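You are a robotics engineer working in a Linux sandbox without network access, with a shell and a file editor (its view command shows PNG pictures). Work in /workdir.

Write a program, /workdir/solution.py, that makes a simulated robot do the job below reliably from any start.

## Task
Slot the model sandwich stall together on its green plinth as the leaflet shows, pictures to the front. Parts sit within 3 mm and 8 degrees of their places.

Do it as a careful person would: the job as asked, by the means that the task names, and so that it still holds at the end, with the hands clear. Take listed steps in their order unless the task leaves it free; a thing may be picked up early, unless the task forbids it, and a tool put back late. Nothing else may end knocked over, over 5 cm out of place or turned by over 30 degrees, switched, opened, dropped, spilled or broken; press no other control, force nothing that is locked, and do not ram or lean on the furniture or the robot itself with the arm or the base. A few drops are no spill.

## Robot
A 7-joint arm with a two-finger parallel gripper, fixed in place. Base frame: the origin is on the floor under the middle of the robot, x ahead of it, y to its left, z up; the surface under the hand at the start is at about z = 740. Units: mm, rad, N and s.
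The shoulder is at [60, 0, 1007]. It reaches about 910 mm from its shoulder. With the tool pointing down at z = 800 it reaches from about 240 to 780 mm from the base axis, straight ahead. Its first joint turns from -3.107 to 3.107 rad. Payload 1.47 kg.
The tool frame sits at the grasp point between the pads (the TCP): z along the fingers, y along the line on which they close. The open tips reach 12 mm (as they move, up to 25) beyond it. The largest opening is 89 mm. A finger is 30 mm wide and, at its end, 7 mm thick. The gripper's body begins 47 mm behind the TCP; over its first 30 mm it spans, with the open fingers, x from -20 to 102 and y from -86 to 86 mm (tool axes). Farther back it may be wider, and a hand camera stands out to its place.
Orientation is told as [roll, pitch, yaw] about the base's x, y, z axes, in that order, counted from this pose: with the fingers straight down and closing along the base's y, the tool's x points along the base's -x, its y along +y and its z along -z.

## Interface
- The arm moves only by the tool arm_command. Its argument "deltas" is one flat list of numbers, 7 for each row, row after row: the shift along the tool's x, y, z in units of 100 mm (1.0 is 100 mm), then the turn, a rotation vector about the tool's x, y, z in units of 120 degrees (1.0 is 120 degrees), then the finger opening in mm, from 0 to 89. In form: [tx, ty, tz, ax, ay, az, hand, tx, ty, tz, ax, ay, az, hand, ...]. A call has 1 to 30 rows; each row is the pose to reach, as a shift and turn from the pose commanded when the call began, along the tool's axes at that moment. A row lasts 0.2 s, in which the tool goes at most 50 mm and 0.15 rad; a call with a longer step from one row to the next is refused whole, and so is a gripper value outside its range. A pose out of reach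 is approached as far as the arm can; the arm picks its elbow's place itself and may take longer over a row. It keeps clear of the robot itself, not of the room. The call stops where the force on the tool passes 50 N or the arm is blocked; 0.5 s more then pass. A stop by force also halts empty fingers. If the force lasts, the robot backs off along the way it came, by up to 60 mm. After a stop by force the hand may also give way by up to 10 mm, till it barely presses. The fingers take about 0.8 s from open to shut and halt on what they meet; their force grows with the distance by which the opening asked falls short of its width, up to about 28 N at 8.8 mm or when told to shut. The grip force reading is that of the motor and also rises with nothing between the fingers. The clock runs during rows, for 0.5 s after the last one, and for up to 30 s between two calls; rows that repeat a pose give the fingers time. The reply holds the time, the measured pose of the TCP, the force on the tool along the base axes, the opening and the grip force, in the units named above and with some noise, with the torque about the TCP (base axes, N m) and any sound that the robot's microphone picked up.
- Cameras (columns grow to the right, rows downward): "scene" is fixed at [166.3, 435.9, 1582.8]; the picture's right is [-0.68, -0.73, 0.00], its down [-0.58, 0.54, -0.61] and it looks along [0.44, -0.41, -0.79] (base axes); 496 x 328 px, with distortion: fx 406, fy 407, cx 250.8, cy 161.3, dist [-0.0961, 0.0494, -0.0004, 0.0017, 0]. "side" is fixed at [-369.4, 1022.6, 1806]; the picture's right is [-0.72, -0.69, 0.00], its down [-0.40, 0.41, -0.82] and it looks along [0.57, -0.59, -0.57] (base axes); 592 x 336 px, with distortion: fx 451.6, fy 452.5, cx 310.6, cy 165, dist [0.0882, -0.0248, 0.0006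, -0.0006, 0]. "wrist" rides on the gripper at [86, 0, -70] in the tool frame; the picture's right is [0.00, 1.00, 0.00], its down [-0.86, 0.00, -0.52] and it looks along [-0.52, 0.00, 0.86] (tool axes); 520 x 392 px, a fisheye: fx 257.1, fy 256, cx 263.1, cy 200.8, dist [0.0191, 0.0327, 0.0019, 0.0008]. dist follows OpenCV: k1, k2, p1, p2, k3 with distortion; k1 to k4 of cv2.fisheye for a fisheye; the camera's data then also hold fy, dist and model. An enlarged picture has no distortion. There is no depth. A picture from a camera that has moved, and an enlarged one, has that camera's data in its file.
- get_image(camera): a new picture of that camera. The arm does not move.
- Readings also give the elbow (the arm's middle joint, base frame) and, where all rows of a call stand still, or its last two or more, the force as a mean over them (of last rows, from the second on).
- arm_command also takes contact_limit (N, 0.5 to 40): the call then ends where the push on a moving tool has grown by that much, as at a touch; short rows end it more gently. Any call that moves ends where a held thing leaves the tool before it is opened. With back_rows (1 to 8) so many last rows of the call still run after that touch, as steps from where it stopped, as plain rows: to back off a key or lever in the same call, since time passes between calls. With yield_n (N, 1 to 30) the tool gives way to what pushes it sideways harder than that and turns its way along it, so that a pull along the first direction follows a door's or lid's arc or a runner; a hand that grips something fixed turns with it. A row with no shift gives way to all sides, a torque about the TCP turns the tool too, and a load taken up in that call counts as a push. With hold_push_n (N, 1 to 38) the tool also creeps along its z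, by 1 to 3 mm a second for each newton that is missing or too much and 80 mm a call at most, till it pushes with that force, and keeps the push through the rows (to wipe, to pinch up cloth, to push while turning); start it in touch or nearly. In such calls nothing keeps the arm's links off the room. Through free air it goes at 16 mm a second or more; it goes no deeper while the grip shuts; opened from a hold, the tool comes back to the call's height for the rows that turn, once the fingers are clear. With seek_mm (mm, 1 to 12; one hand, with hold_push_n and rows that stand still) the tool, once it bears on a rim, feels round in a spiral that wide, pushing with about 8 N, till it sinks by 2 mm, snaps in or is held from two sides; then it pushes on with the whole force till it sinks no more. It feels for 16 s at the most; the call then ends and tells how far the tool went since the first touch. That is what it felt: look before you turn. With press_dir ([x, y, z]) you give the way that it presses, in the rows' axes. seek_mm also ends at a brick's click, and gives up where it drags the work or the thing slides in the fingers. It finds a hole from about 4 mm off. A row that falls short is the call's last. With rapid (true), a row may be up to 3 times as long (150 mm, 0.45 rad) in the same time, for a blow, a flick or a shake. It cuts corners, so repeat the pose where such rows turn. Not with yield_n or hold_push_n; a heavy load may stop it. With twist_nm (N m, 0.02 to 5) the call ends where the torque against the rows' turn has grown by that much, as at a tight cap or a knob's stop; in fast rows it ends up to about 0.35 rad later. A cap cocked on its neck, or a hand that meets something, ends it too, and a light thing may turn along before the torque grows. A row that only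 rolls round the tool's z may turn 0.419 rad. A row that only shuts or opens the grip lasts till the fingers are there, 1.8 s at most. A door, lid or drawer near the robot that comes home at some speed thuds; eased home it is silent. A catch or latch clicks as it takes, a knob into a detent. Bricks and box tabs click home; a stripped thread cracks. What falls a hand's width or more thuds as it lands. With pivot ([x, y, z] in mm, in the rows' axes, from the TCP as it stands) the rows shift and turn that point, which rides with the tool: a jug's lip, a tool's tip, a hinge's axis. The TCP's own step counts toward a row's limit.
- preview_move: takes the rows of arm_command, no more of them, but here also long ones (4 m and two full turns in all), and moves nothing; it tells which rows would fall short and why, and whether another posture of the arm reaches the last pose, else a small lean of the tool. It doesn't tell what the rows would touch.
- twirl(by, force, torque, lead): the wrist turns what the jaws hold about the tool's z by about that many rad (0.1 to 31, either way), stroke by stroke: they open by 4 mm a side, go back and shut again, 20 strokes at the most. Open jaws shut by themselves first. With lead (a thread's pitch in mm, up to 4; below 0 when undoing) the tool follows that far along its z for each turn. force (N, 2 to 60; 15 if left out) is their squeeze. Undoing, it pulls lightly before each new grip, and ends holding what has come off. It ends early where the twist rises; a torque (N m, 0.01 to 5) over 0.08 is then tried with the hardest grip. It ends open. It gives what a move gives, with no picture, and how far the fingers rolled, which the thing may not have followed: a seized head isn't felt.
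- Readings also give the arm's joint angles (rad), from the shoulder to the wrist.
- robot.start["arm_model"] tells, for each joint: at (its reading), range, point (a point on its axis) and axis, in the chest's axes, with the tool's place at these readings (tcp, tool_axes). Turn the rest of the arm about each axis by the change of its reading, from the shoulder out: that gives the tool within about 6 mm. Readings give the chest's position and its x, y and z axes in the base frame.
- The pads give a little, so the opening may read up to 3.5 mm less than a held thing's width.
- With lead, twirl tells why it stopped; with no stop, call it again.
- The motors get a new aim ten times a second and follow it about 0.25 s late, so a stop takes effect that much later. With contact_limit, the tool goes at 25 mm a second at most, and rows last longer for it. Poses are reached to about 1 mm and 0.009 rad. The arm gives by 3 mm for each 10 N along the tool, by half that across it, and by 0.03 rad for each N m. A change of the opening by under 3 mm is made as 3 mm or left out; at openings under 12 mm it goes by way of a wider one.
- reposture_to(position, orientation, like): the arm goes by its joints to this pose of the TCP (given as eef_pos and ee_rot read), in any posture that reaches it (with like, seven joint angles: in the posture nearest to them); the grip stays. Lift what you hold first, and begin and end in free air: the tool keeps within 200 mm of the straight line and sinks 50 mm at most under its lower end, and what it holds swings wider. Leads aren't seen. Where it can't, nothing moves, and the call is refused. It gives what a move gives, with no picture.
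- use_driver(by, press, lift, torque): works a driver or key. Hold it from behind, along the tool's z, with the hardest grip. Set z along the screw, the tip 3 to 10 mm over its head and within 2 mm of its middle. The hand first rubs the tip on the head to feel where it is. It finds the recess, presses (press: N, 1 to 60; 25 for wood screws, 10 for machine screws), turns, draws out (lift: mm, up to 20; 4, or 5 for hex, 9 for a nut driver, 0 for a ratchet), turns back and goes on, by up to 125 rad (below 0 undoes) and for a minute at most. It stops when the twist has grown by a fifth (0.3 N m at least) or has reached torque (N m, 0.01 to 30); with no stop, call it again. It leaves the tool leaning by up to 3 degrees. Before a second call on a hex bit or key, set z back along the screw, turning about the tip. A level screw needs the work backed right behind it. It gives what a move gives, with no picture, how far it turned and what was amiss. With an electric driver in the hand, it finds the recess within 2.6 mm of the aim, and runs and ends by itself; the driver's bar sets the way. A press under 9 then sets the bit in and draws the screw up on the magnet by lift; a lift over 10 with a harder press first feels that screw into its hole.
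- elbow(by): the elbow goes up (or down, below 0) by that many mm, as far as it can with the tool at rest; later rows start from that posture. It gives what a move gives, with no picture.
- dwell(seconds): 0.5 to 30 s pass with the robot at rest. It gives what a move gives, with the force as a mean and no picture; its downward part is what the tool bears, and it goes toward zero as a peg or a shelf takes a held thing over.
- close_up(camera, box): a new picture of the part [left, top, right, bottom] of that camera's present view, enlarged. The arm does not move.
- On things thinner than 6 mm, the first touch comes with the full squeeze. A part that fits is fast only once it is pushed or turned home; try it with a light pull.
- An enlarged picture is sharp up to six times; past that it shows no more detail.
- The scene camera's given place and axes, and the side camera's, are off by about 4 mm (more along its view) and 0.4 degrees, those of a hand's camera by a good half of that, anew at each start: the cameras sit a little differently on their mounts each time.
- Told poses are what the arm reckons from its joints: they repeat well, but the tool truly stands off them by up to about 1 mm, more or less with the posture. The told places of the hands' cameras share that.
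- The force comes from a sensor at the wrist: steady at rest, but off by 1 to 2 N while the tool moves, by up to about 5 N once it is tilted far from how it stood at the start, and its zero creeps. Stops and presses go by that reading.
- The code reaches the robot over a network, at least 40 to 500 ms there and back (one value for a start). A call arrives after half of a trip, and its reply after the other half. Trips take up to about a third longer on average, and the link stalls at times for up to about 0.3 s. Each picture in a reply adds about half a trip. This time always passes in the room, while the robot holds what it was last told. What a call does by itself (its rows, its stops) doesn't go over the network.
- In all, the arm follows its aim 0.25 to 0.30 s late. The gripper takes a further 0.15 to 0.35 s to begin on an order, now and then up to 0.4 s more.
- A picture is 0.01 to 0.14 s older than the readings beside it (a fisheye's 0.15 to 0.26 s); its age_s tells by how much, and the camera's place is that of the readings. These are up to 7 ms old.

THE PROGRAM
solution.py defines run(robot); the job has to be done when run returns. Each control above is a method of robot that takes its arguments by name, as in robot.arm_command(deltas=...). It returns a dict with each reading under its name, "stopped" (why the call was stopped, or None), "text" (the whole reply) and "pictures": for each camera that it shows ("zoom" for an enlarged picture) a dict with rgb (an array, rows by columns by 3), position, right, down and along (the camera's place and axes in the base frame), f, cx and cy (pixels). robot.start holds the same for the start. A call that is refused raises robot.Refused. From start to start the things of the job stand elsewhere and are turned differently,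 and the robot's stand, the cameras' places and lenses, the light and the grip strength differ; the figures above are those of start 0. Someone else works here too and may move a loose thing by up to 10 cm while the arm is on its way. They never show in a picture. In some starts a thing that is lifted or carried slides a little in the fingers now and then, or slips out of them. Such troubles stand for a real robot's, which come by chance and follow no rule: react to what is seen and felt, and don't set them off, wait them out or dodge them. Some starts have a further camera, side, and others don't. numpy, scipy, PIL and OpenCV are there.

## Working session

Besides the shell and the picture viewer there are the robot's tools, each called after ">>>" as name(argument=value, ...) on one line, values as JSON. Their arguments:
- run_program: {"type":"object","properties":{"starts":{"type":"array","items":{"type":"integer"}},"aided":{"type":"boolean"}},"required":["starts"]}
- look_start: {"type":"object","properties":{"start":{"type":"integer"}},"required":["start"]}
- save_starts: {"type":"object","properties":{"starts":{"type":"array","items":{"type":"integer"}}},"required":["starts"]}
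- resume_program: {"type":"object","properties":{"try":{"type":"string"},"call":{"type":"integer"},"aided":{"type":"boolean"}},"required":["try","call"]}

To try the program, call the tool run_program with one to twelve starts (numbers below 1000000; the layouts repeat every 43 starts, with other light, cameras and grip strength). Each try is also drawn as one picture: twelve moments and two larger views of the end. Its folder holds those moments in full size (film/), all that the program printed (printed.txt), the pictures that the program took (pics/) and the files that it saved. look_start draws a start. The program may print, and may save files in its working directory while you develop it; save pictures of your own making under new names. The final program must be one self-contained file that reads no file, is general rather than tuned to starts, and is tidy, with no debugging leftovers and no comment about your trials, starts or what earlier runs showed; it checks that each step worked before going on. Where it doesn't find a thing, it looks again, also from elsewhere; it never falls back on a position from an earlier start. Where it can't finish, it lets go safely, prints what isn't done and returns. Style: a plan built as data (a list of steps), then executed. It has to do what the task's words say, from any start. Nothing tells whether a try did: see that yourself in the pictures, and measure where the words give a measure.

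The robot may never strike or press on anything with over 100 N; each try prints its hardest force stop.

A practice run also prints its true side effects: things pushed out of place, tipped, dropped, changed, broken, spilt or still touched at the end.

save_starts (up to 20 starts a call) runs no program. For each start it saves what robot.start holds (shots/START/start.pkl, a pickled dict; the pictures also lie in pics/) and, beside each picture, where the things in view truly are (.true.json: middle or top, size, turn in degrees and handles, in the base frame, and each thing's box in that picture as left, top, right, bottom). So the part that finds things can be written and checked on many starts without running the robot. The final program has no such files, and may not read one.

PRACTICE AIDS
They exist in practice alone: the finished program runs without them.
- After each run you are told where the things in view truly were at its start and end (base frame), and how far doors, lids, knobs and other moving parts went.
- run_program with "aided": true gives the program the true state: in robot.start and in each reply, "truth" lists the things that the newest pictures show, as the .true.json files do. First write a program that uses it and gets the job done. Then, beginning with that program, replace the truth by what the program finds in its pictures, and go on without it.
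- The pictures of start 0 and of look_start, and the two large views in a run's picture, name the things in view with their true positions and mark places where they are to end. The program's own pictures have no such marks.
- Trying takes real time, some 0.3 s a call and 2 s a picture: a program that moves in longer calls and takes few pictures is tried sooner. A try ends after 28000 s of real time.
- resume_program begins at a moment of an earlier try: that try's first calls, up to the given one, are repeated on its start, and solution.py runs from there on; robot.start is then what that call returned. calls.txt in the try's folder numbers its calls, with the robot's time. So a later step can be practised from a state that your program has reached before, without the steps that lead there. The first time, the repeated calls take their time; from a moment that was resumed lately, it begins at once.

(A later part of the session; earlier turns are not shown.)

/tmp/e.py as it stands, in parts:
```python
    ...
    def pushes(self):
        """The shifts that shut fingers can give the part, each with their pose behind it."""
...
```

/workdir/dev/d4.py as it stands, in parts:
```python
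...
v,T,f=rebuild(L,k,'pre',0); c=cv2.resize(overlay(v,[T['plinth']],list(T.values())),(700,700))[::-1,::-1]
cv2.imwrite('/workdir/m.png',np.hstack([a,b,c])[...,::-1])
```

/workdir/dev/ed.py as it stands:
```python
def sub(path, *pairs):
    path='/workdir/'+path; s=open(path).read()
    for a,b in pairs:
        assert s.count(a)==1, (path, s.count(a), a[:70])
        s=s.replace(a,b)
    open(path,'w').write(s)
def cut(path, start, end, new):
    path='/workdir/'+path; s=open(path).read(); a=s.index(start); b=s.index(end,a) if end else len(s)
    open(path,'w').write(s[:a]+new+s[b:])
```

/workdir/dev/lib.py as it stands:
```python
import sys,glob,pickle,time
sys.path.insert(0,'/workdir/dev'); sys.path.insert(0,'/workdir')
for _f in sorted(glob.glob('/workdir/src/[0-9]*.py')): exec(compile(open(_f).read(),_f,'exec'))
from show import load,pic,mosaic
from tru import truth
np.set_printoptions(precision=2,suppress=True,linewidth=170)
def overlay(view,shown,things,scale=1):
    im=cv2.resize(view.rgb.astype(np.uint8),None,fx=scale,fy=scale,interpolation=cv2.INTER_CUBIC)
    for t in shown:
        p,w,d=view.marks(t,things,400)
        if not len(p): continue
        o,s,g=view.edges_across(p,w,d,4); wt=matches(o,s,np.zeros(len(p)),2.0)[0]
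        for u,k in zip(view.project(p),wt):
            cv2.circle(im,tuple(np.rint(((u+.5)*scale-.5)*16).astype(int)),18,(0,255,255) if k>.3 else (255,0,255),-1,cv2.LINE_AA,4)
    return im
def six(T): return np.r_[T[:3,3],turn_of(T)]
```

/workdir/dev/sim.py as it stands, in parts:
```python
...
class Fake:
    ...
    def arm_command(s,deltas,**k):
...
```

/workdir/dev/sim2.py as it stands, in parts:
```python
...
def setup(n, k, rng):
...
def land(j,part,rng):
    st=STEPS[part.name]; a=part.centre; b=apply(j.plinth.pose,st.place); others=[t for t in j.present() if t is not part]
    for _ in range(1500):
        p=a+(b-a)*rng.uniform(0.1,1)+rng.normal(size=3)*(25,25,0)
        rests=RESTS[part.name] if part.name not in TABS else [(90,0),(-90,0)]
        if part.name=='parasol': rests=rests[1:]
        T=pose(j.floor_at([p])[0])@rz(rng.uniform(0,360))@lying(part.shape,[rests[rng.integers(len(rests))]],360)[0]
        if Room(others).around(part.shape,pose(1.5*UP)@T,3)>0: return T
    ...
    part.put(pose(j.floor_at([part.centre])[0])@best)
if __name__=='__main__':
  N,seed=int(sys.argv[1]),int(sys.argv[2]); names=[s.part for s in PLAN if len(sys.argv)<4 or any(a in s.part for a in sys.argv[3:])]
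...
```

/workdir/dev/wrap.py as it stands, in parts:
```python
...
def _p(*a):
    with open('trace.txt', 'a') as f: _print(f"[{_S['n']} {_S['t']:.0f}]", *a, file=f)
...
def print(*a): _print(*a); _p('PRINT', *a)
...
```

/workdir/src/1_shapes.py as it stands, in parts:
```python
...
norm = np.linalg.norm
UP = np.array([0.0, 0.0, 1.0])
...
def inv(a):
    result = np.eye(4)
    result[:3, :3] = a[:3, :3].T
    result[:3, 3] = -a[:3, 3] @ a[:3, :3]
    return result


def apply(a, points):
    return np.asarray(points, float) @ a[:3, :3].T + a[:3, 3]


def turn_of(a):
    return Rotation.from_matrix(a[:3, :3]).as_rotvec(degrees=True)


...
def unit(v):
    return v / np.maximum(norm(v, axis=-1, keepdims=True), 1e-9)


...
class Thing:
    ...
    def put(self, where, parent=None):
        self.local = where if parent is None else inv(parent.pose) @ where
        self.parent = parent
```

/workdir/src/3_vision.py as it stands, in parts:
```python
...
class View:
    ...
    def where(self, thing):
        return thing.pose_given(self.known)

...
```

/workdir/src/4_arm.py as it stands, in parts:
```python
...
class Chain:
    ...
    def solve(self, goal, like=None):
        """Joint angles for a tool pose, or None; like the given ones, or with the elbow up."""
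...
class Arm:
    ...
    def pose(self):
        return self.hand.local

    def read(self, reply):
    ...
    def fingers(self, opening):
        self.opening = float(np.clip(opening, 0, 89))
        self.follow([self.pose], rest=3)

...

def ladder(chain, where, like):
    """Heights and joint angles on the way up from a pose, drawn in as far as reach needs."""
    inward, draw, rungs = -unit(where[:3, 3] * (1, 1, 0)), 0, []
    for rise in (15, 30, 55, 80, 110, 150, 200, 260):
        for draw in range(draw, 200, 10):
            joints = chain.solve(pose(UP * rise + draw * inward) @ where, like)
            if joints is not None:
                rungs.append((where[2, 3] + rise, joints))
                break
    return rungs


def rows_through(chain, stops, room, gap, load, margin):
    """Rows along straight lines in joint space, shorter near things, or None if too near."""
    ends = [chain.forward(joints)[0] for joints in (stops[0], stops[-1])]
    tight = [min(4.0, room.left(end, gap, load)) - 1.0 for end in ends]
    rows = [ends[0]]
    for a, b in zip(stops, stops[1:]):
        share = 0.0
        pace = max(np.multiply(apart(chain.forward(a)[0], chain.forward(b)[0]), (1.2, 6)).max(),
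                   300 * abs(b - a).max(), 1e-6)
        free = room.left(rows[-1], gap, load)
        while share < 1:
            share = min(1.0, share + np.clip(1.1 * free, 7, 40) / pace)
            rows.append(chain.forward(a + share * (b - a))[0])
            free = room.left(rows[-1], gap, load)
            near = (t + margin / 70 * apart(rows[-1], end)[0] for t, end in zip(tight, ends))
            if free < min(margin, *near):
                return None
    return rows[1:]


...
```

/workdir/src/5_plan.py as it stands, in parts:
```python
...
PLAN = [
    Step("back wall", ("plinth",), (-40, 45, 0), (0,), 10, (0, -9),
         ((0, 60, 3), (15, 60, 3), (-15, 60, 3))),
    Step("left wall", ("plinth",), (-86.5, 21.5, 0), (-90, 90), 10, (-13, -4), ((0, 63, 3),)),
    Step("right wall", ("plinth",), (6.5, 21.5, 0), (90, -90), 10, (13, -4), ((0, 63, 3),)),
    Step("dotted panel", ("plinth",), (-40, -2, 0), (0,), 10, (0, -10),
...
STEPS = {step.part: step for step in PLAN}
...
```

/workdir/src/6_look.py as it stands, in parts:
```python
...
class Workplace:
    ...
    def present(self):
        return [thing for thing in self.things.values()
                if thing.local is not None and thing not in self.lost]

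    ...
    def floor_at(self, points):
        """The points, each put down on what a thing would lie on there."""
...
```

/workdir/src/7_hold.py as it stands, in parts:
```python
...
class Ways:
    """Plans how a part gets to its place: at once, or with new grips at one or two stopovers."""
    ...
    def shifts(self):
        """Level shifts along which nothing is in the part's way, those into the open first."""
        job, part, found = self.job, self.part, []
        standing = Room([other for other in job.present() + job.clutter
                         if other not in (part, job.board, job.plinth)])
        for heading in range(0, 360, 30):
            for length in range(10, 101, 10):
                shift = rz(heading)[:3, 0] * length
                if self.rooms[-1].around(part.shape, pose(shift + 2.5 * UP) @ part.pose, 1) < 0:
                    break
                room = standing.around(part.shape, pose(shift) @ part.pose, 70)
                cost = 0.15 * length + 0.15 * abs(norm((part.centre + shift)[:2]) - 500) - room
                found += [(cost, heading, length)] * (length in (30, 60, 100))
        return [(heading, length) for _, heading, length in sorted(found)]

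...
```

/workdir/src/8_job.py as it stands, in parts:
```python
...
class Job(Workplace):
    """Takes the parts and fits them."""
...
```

```bash
cd /workdir/dev; export OMP_NUM_THREADS=1 OPENBLAS_NUM_THREADS=1; I=0 python3 sim2.py 8 1 roof; I=1 python3 sim2.py 8 1 roof; cat /tmp/sim2a.txt; cat sim.py | head -40
```

```text
nudge [511.5  161.02 778.85] [461.5   74.42 778.85]
    roof layout 7 i 0 [-46. -83.  21.  -9.   0.  -0.] [-46. -84.  23.] N<there is no way to hol>
roof {'N<there is no way to hol>': 1} 12
nudge [501.1  183.51 783.25] [451.1   96.91 783.25]
    roof layout 39 i 1 [-68. -93.  30.  25. 178.   0.] [-69. -94.  27.] N<there is no way to hol>
roof {'N<there is no way to hol>': 1} 19
    roof layout 7 i 0 [-46. -83.  21.  -9.   0.  -0.] [-46. -84.  23.] N<there is no way to hol>
    roof layout 39 i 1 [-68. -93.  30.  25. 178.   0.] [-69. -94.  27.] N<there is no way to hol>
    roof layout 41 i 6 [ -88.   14.   21.   -5.   10. -129.] [-88.  14.  23.] <there is no way to hol>
roof {'N<there is no way to hol>': 2, 'EdF!': 3, '<there is no way to hol>': 1, 'NF!': 1} 45
sign {'E!': 3, 'EpF!': 3, 'EdEpF!': 1, 'EdE!': 1} 42
dark tree {'E!F!': 1, 'EdE!F!': 6, 'E!': 1} 171
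    pale tree layout 6 i 2 [  45.    8.   18.  -19. -117.  117.] [ 34. -27.  18.] NE<there is no place for >
    pale tree layout 18 i 3 [ 16. -65.  18. -79.  51. -51.] [ 49. -49.  18.] N<there is no way to hol>
    pale tree layout 39 i 4 [ 46.   8.  18.  89. -15. -15.] [ 35. -26.  18.] N<there is no way to hol>
    pale tree layout 1 i 6 [-43. -36.  18.  33. 108. 108.] [-23.  -6.  18.] N<there is no way to hol>
pale tree {'EdE!': 2, 'NEdE!': 1, 'NE<there is no place for >': 1, 'N<there is no way to hol>': 3, 'E!': 1} 90
# kinematic dry run: no pictures, fits are skipped
from lib import *
import copy
class Fake:
    class Refused(Exception): pass
    def __init__(s,n):
        s.start=pickle.load(open(f'/workdir/shots/{n}/start.pkl','rb')); s.ch=Chain(s.start); s.T=s.ch.tool.copy(); s.g=89; s.q=np.array(s.start['joint angles']); s.rows=0; s.calls=0; s.width=0
    def arm_command(s,deltas,**k):
        d=np.array(deltas).reshape(-1,7); assert len(d)<=30; s.rows+=len(d); s.calls+=1
        P=[s.T]+[s.T@pose(r[:3]*100,r[3:6]*120) for r in d]
        for a,b in zip(P,P[1:]): x,y=apart(a,b); assert x<50 and y<8.59,(x,y)
        s.T=P[-1]; s.g=max(d[-1,6],s.width if d[-1,6]<s.width else 0); q=s.q
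        for p in P[1:]:
            q2=s.ch.solve(p,q)
            if q2 is None: s.noik=getattr(s,'noik',0)+1; break
            q=q2
        s.q=q
        if abs(q[[2,4,6]]).max()>3.03 or q[3]>2.9: s.lim=getattr(s,'lim',0)+1
        return {'eef_pos':s.T[:3,3],'ee_rot':Rotation.from_matrix((s.T@DOWN)[:3,:3]).as_euler('xyz'),'finger_gap':s.g,'joint angles':s.q,'ft_force':[0,0,0],'stopped':None,'grip_force':0}
def setup(n,seed=0):
    r=Fake(n); j=Job(r); tr={t['name']:t for t in truth(n)}; c=tr['model chalkboard']['centre']
    j.board.put(at(c[0]+80,c[1]+145,756)@rz(-90)); rng=np.random.default_rng(n+seed)
    for k,p in HOLDERS.items(): j.things[k].put(j.board.pose@at(*p),None if k=='plinth' else j.board)
    for k in ('table','parasol'):
        t=tr.get('model '+k); th=j.things[k]
        if t and t['tilt']:
            best=[]
            for yaw in rng.permutation(np.arange(0,360,5)):
                T=pose(t['centre'])@rz(yaw)@rx(t['tilt'])@pose(-th.shape.centre); P=apply(T,th.shape.skin)
                best.append((min(0,j.board.shape.distance(apply(inv(j.board.pose),P)).min()+1.5),len(best),T))
            th.put(max(best,key=lambda b:b[:2])[2])
    j.fit=lambda *a,**k:1.0; j.arm.look=lambda *a,**k:None
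    def find(t):
        tilt={'table':76,'parasol':67}[t.name]; z=t.pose[:3,2]; yaw=np.degrees(np.arctan2(z[1],z[0]))+90
        t.put(pose(j.floor_at([t.centre])[0])@rz(yaw)@lying(t.shape,[tilt],360)[0]); j.lost.discard(t)
        assert j.go_and_see(t.centre,200,(180,135,-135))
    j.find=find
    def feel(step,part,turn): j.arm.line(j.goal_of(step,turn)@inv(part.local))
    j.feel_in=feel
    return r,j
```

```bash
cd /workdir/dev; export OMP_NUM_THREADS=1 OPENBLAS_NUM_THREADS=1; (I=2 V=1 python3 sim2.py 8 1 pale; I=3 python3 sim2.py 8 1 pale) > /tmp/a.txt & (I=4 python3 sim2.py 8 1 pale;I=6 python3 sim2.py 8 1 pale); wait; cat /tmp/a.txt;  tail -8 /tmp/sim2a.txt
```

```text
nudge [568.78  80.49 773.5 ] [583.78  54.51 773.5 ]
    pale tree layout 39 i 4 [ 46.   8.  18.  89. -15. -15.] [ 35. -26.  18.] N<there is no way to hol>
pale tree {'N<there is no way to hol>': 1} 7
nudge [589.28 137.7  773.5 ] [589.28 167.7  773.5 ]
    pale tree layout 1 i 6 [-43. -36.  18.  33. 108. 108.] [-23.  -6.  18.] N<there is no way to hol>
pale tree {'N<there is no way to hol>': 1} 7
  travel True [ 555.   69.  840. -107.  107.   -0.] 0.5 t 12 [ 0.21  0.15 -0.11  2.37  0.96  0.39  0.82]
nudge [618.45  81.18 773.5 ] [648.45  81.18 773.5 ]
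  travel True [ 622.   81.  926. -180.    0.    0.] 1.6 t 14 [ 0.24  0.36 -0.11  1.69  0.04  1.09  0.11]
  travel False [ 686.   69.  843.  -24. -153.   -5.] 0.0 t 17 [ 0.24  0.36 -0.11  1.69  0.04  1.09  0.11]
  travel True [ 670.   74.  836.  -24. -153.   -5.] 2.6 t 20 [ 0.09  1.16 -0.11  0.59  0.25  1.8  -2.8 ]
  travel False [410.  65. 824.  83. 144. -11.] 1.4 t 22 [ 0.09  1.16 -0.11  0.63  0.25  1.77 -2.8 ]
  travel False [410.  65. 824.  43. 160.  -6.] 1.5 t 23 [ 0.09  1.16 -0.11  0.63  0.25  1.77 -2.8 ]
  travel False [410. 115. 824.  43. 160.  -6.] 2.0 t 25 [ 0.09  1.16 -0.11  0.63  0.25  1.77 -2.8 ]
  travel False [410.  65. 824. 119. 119. -16.] 1.4 t 27 [ 0.09  1.16 -0.11  0.63  0.25  1.77 -2.8 ]
  travel False [410.  65. 824. -43. 160.   6.] 1.3 t 28 [ 0.09  1.16 -0.11  0.63  0.25  1.77 -2.8 ]
  travel False [410. 115. 824. 119. 119. -16.] 1.4 t 29 [ 0.09  1.16 -0.11  0.63  0.25  1.77 -2.8 ]
  travel False [410. 115. 824.  83. 144. -11.] 1.2 t 31 [ 0.09  1.16 -0.11  0.63  0.25  1.77 -2.8 ]
  travel False [410. 115. 824.  -0. 165.  -0.] 1.6 t 32 [ 0.09  1.16 -0.11  0.63  0.25  1.77 -2.8 ]
  travel False [410.  65. 824. 148.  86. -20.] 2.0 t 34 [ 0.09  1.16 -0.11  0.63  0.25  1.77 -2.8 ]
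  travel False [410.  65. 824. -83. 144.  11.] 1.6 t 36 [ 0.09  1.16 -0.11  0.63  0.25  1.77 -2.8 ]
  travel False [410. 115. 824. 148.  86. -20.] 1.4 t 37 [ 0.09  1.16 -0.11  0.63  0.25  1.77 -2.8 ]
  travel False [ 410.   65.  824. -119.  119.   16.] 1.8 t 39 [ 0.09  1.16 -0.11  0.63  0.25  1.77 -2.8 ]
  travel False [410.  65. 824.  83. 144. -11.] 1.4 t 41 [ 0.09  1.16 -0.11  0.63  0.25  1.77 -2.8 ]
  travel False [410.  65. 824.  43. 160.  -6.] 1.7 t 43 [ 0.09  1.16 -0.11  0.63  0.25  1.77 -2.8 ]
  travel False [410.  65. 824.  -0. 165.  -0.] 1.4 t 44 [ 0.09  1.16 -0.11  0.63  0.25  1.77 -2.8 ]
  travel False [410. 115. 824.  43. 160.  -6.] 1.5 t 46 [ 0.09  1.16 -0.11  0.63  0.25  1.77 -2.8 ]
  travel False [410.  65. 824. 119. 119. -16.] 1.3 t 47 [ 0.09  1.16 -0.11  0.63  0.25  1.77 -2.8 ]
  travel False [410.  65. 824. -43. 160.   6.] 1.3 t 49 [ 0.09  1.16 -0.11  0.63  0.25  1.77 -2.8 ]
  travel False [410. 115. 824. 119. 119. -16.] 1.3 t 50 [ 0.09  1.16 -0.11  0.63  0.25  1.77 -2.8 ]
  travel False [410. 115. 824.  83. 144. -11.] 1.7 t 52 [ 0.09  1.16 -0.11  0.63  0.25  1.77 -2.8 ]
  travel False [410. 115. 824.  -0. 165.  -0.] 1.6 t 53 [ 0.09  1.16 -0.11  0.63  0.25  1.77 -2.8 ]
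  travel False [410.  65. 824. 148.  86. -20.] 1.4 t 55 [ 0.09  1.16 -0.11  0.63  0.25  1.77 -2.8 ]
  travel False [410.  65. 824. -83. 144.  11.] 1.3 t 56 [ 0.09  1.16 -0.11  0.63  0.25  1.77 -2.8 ]
  travel False [410. 115. 824. 148.  86. -20.] 1.1 t 57 [ 0.09  1.16 -0.11  0.63  0.25  1.77 -2.8 ]
    pale tree layout 6 i 2 [  45.    8.   18.  -19. -117.  117.] [ 34. -27.  18.] NE<there is no place for >
pale tree {'NE<there is no place for >': 1} 57
nudge [545.62 116.11 773.5 ] [545.62  56.11 773.5 ]
    pale tree layout 18 i 3 [ 16. -65.  18. -79.  51. -51.] [ 49. -49.  18.] N<there is no way to hol>
pale tree {'N<there is no way to hol>': 1} 13
    pale tree layout 18 i 3 [ 16. -65.  18. -79.  51. -51.] [ 49. -49.  18.] N<there is no way to hol>
    pale tree layout 39 i 4 [ 46.   8.  18.  89. -15. -15.] [ 35. -26.  18.] N<there is no way to hol>
    pale tree layout 1 i 6 [-43. -36.  18.  33. 108. 108.] [-23.  -6.  18.] N<there is no way to hol>
pale tree {'EdE!': 2, 'NEdE!': 1, 'NE<there is no place for >': 1, 'N<there is no way to hol>': 3, 'E!': 1} 90
    table layout 8 i 2 [ 78. -50.  28.  41.  82. 105.] [ 84. -46.  30.] N<there is no way to hol>
    table layout 13 i 4 [126. -52.  12.  67.  44.  57.] [133. -55.  14.] <there is no way to hol>
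table {'F!': 3, 'FdF!': 3, 'N<there is no way to hol>': 1, '<there is no way to hol>': 1} 80
parasol {'F!': 5, 'FdF!': 2, 'NFdF!': 1} 23
```

```bash
cd /workdir/dev; export OMP_NUM_THREADS=1 OPENBLAS_NUM_THREADS=1; cat > /tmp/t.py <<'E'
import sys; sys.path.insert(0,'/workdir/dev')
from sim2 import *
def case(name,seed,i):
    rng=np.random.default_rng([seed,i,len(name)]); n=int(rng.integers(43)); st=STEPS[name]; r,j=setup(n,PLAN.index(st),rng); part=j.things[name]; part.put(land(j,part,rng)); return j,st,part
def draw(j,extra=()):
    im=np.full((700,1000,3),255,np.uint8); B=inv(j.board.pose)
    for t in j.present()+list(extra):
        for s in t.shape.solids:
            p=apply(B@t.pose,s); u=np.c_[500+2.5*p[:,0],300-2.5*p[:,1]].astype(np.int32); h=min(1,p[:,2].max()/130)
            cv2.polylines(im,[cv2.convexHull(u)],True,(int(255*(1-h)),0,int(255*h)) if t.parent else (0,160,0),1)
    return im
if __name__=='__main__':
    ims=[]
    for name,i in (('table',4),('table',2),('roof',6),('pale tree',4)):
        j,st,part=case(name,1,i); w=Ways(j,st); print(name,w.shifts()); print([(s.round(),) for s,p in w.pushes()]); ims.append(cv2.resize(draw(j),None,fx=0.7,fy=0.7,interpolation=cv2.INTER_AREA))
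    cv2.imwrite('/workdir/m.png',np.vstack([np.hstack(ims[:2]),np.hstack(ims[2:])]))
E
cp /tmp/t.py top.py; python3 top.py
```

```text
table [(330, 100), (330, 60), (0, 100), (300, 60), (0, 30), (330, 30), (0, 60), (270, 60), (300, 30), (300, 100), (270, 30), (270, 100)]
[]
table [(150, 100), (150, 60), (300, 100), (180, 100), (180, 60), (180, 30), (300, 60), (330, 100), (270, 30), (150, 30), (120, 60), (300, 30), (240, 30), (270, 60), (210, 100), (210, 30), (270, 100), (330, 60), (120, 100), (120, 30), (330, 30), (210, 60)]
[(array([-87.,  50.,   0.]),), (array([-52.,  30.,   0.]),), (array([ 50., -87.,   0.]),), (array([ 30., -52.,   0.]),), (array([ 87., -50.,   0.]),), (array([ -0., -30.,   0.]),), (array([-26.,  15.,   0.]),), (array([-30.,  52.,   0.]),), (array([ 15., -26.,   0.]),), (array([ -0., -60.,   0.]),), (array([  -0., -100.,    0.]),), (array([ 52., -30.,   0.]),), (array([-50.,  87.,   0.]),), (array([-15.,  26.,   0.]),), (array([ 26., -15.,   0.]),), (array([-87.,  50.,   0.]),), (array([-52.,  30.,   0.]),), (array([ 50., -87.,   0.]),), (array([-100.,    0.,    0.]),), (array([-60.,   0.,   0.]),), (array([-30.,   0.,   0.]),), (array([ 30., -52.,   0.]),), (array([ -0., -30.,   0.]),), (array([-26.,  15.,   0.]),), (array([-30.,  52.,   0.]),), (array([ 15., -26.,   0.]),), (array([ -0., -60.,   0.]),), (array([  -0., -100.,    0.]),), (array([-50.,  87.,   0.]),), (array([-15.,  26.,   0.]),), (array([ 26., -15.,   0.]),), (array([-87.,  50.,   0.]),), (array([-52.,  30.,   0.]),), (array([ 50., -87.,   0.]),), (array([ 30., -52.,   0.]),), (array([ 87., -50.,   0.]),), (array([ -0., -30.,   0.]),), (array([-26.,  15.,   0.]),), (array([-30.,  52.,   0.]),), (array([ 15., -26.,   0.]),), (array([-15., -26.,   0.]),), (array([ -0., -60.,   0.]),),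 (array([  -0., -100.,    0.]),), (array([ 52., -30.,   0.]),), (array([-50.,  87.,   0.]),), (array([-15.,  26.,   0.]),), (array([ 26., -15.,   0.]),), (array([-87.,  50.,   0.]),), (array([-52.,  30.,   0.]),), (array([-100.,    0.,    0.]),), (array([-60.,   0.,   0.]),), (array([-30.,   0.,   0.]),), (array([ 30., -52.,   0.]),), (array([-26.,  15.,   0.]),), (array([-30.,  52.,   0.]),), (array([ 15., -26.,   0.]),), (array([-50.,  87.,   0.]),), (array([-15.,  26.,   0.]),), (array([ 26., -15.,   0.]),), (array([ 50., -87.,   0.]),), (array([ 30., -52.,   0.]),), (array([ 87., -50.,   0.]),), (array([ -0., -30.,   0.]),), (array([ 15., -26.,   0.]),), (array([-15., -26.,   0.]),), (array([ -0., -60.,   0.]),), (array([  -0., -100.,    0.]),), (array([ 52., -30.,   0.]),), (array([-15.,  26.,   0.]),), (array([ 26., -15.,   0.]),)]
roof []
[]
pale tree [(300, 30)]
[(array([ 15., -26.,   0.]),)]
```

View /workdir/m.png

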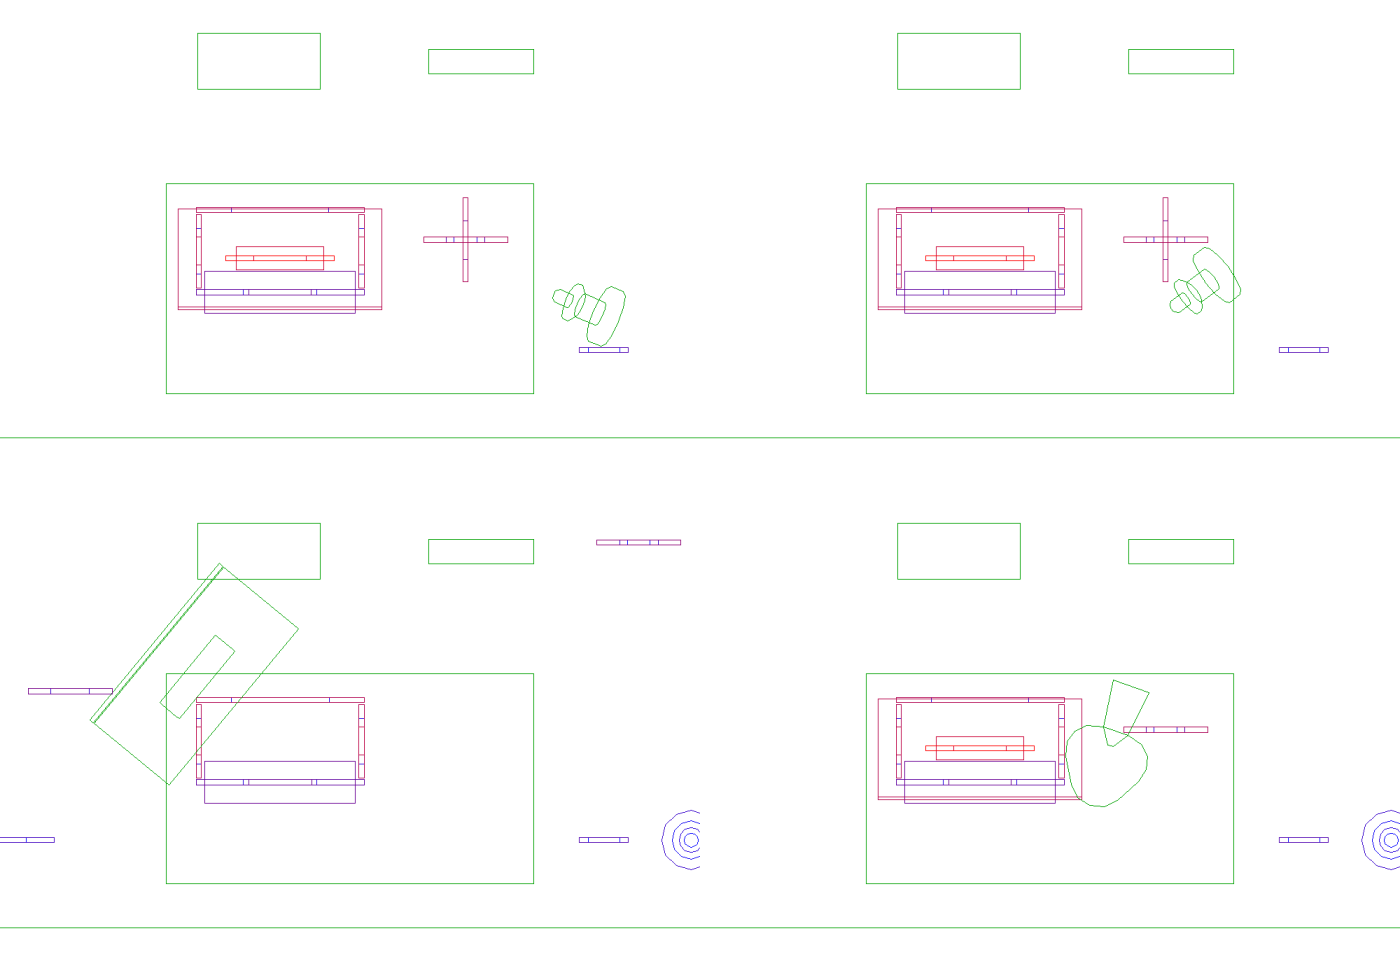

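```bash
cd /workdir/dev; export OMP_NUM_THREADS=1 OPENBLAS_NUM_THREADS=1; cat > /tmp/e.py <<'E'
import sys; sys.path.insert(0,'/workdir/dev')
from ed import *
sub('src/7_hold.py',('''                cost = 0.15 * length + 0.15 * abs(norm((part.centre + shift)[:2]) - 500) - room
''','''                step_down = np.ptp(job.floor_at([part.centre, part.centre + 1.3 * shift])[:, 2])
                cost = 0.15 * (length + abs(norm((part.centre + shift)[:2]) - 500)) + step_down - room
'''))
cut('src/4_arm.py','def ladder(','def rows_through','''def ladder(chain, where, like):
    """Heights and joint angles on the way up from a pose, with the wrist drawn in as far as reach needs."""
    inward, draw, rungs = -unit(where[:3, 3] * (1, 1, 0)), 0, []
    spare = max(0.0, 20 + np.degrees(np.arcsin(where[:3, 2] @ inward)))
    for rise in (15, 30, 55, 80, 110, 150, 200, 260):
        for draw in range(draw, 200 + int(5 * spare), 10):
            lean = min(draw / 5, spare)
            goal = pose(turn=np.cross(UP, inward) * lean) @ where
            goal[:3, 3] = where[:3, 3] + UP * rise + inward * (draw - 5 * lean)
            joints = chain.solve(goal, like)
            if joints is not None:
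                rungs.append((where[2, 3] + rise, joints))
                break
    return rungs


''')
E
python3 /tmp/e.py && I=2 python3 sim2.py 8 1 pale; cat > drop.py <<'E'

_DROP = dict(p=0.3, parts=None, left=3, seed=0)
def _inject(job, part, rng, phase):
    arm = job.arm; f0 = arm.follow
    def follow(path, **k):
        del arm.follow
        far = [k for k, p in enumerate(path) if k and norm((p - path[0])[:2, 3]) > 8] or [len(path) - 1]
        n = max(0, rng.choice(far) - 2) if phase == 'travel' else len(path) + 1 if phase == 'wait' else 0
        path = list(path) + [path[-1]] * 7 if phase != 'lift' else [arm.pose] * 6
        a = max(0, n - 6)
        if a: f0(path[:a], rest=0)
        back, deltas = inv(arm.pose), []
        for k in range(a, min(len(path), n + 5)):
            step = back @ path[k]; deltas += [*step[:3, 3] / 100, *turn_of(step) / 120, arm.gap + 4 if k >= n else arm.opening]
        arm.read(arm.robot.arm_command(deltas=[float(d) for d in deltas]))
        _p('INJECT DROP', phase, part.name, part.centre); arm.fingers(0); arm.stopped = 'dropped for practice'; return False
    arm.follow = follow
def _rng(job): return _DROP.setdefault('rng', np.random.default_rng(int(abs(job.arm.lenses['scene']['f'] * 1000 + _DROP['seed']))))
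_seat0 = Job.deliver
def _seat(self, step, part):
    rng = _rng(self)
    if (part.name in _DROP['parts'] if _DROP['parts'] else rng.random() < _DROP['p']) and _DROP['left'] > 0 and part.name not in _DROP.setdefault('done', set()):
        _DROP['left'] -= 1; _DROP['done'].add(part.name); _inject(self, part, rng, rng.choice(['lift', 'travel', 'wait'], p=(0.25, 0.55, 0.2)))
    return _seat0(self, step, part)
Job.deliver = _seat
E
cd ..; (cat dev/drop.py; echo "_DROP.update(p=0.33,left=4,seed=5)") > /tmp/dd.py; ./build.sh /tmp/dd.py
```

```text
nudge [618.45  81.18 773.5 ] [648.45  81.18 773.5 ]
['E', 'd'] [  64. -211.   31.  -40. -147.   69.] grip [ -0. -33.  14. -51. -51. -79.] [ 0.34 -0.24 -0.11  2.8  -0.5   0.43 -1.94]
['E', '!'] [ 66. -17.  16.   0.   0.  90.] grip [  0. -31.  45. -96. -96. -47.] [-0.24  0.7  -0.11  1.57  0.93  1.4  -2.34]
pale tree {'NEdE!': 1} 26
2273 solution.py
```

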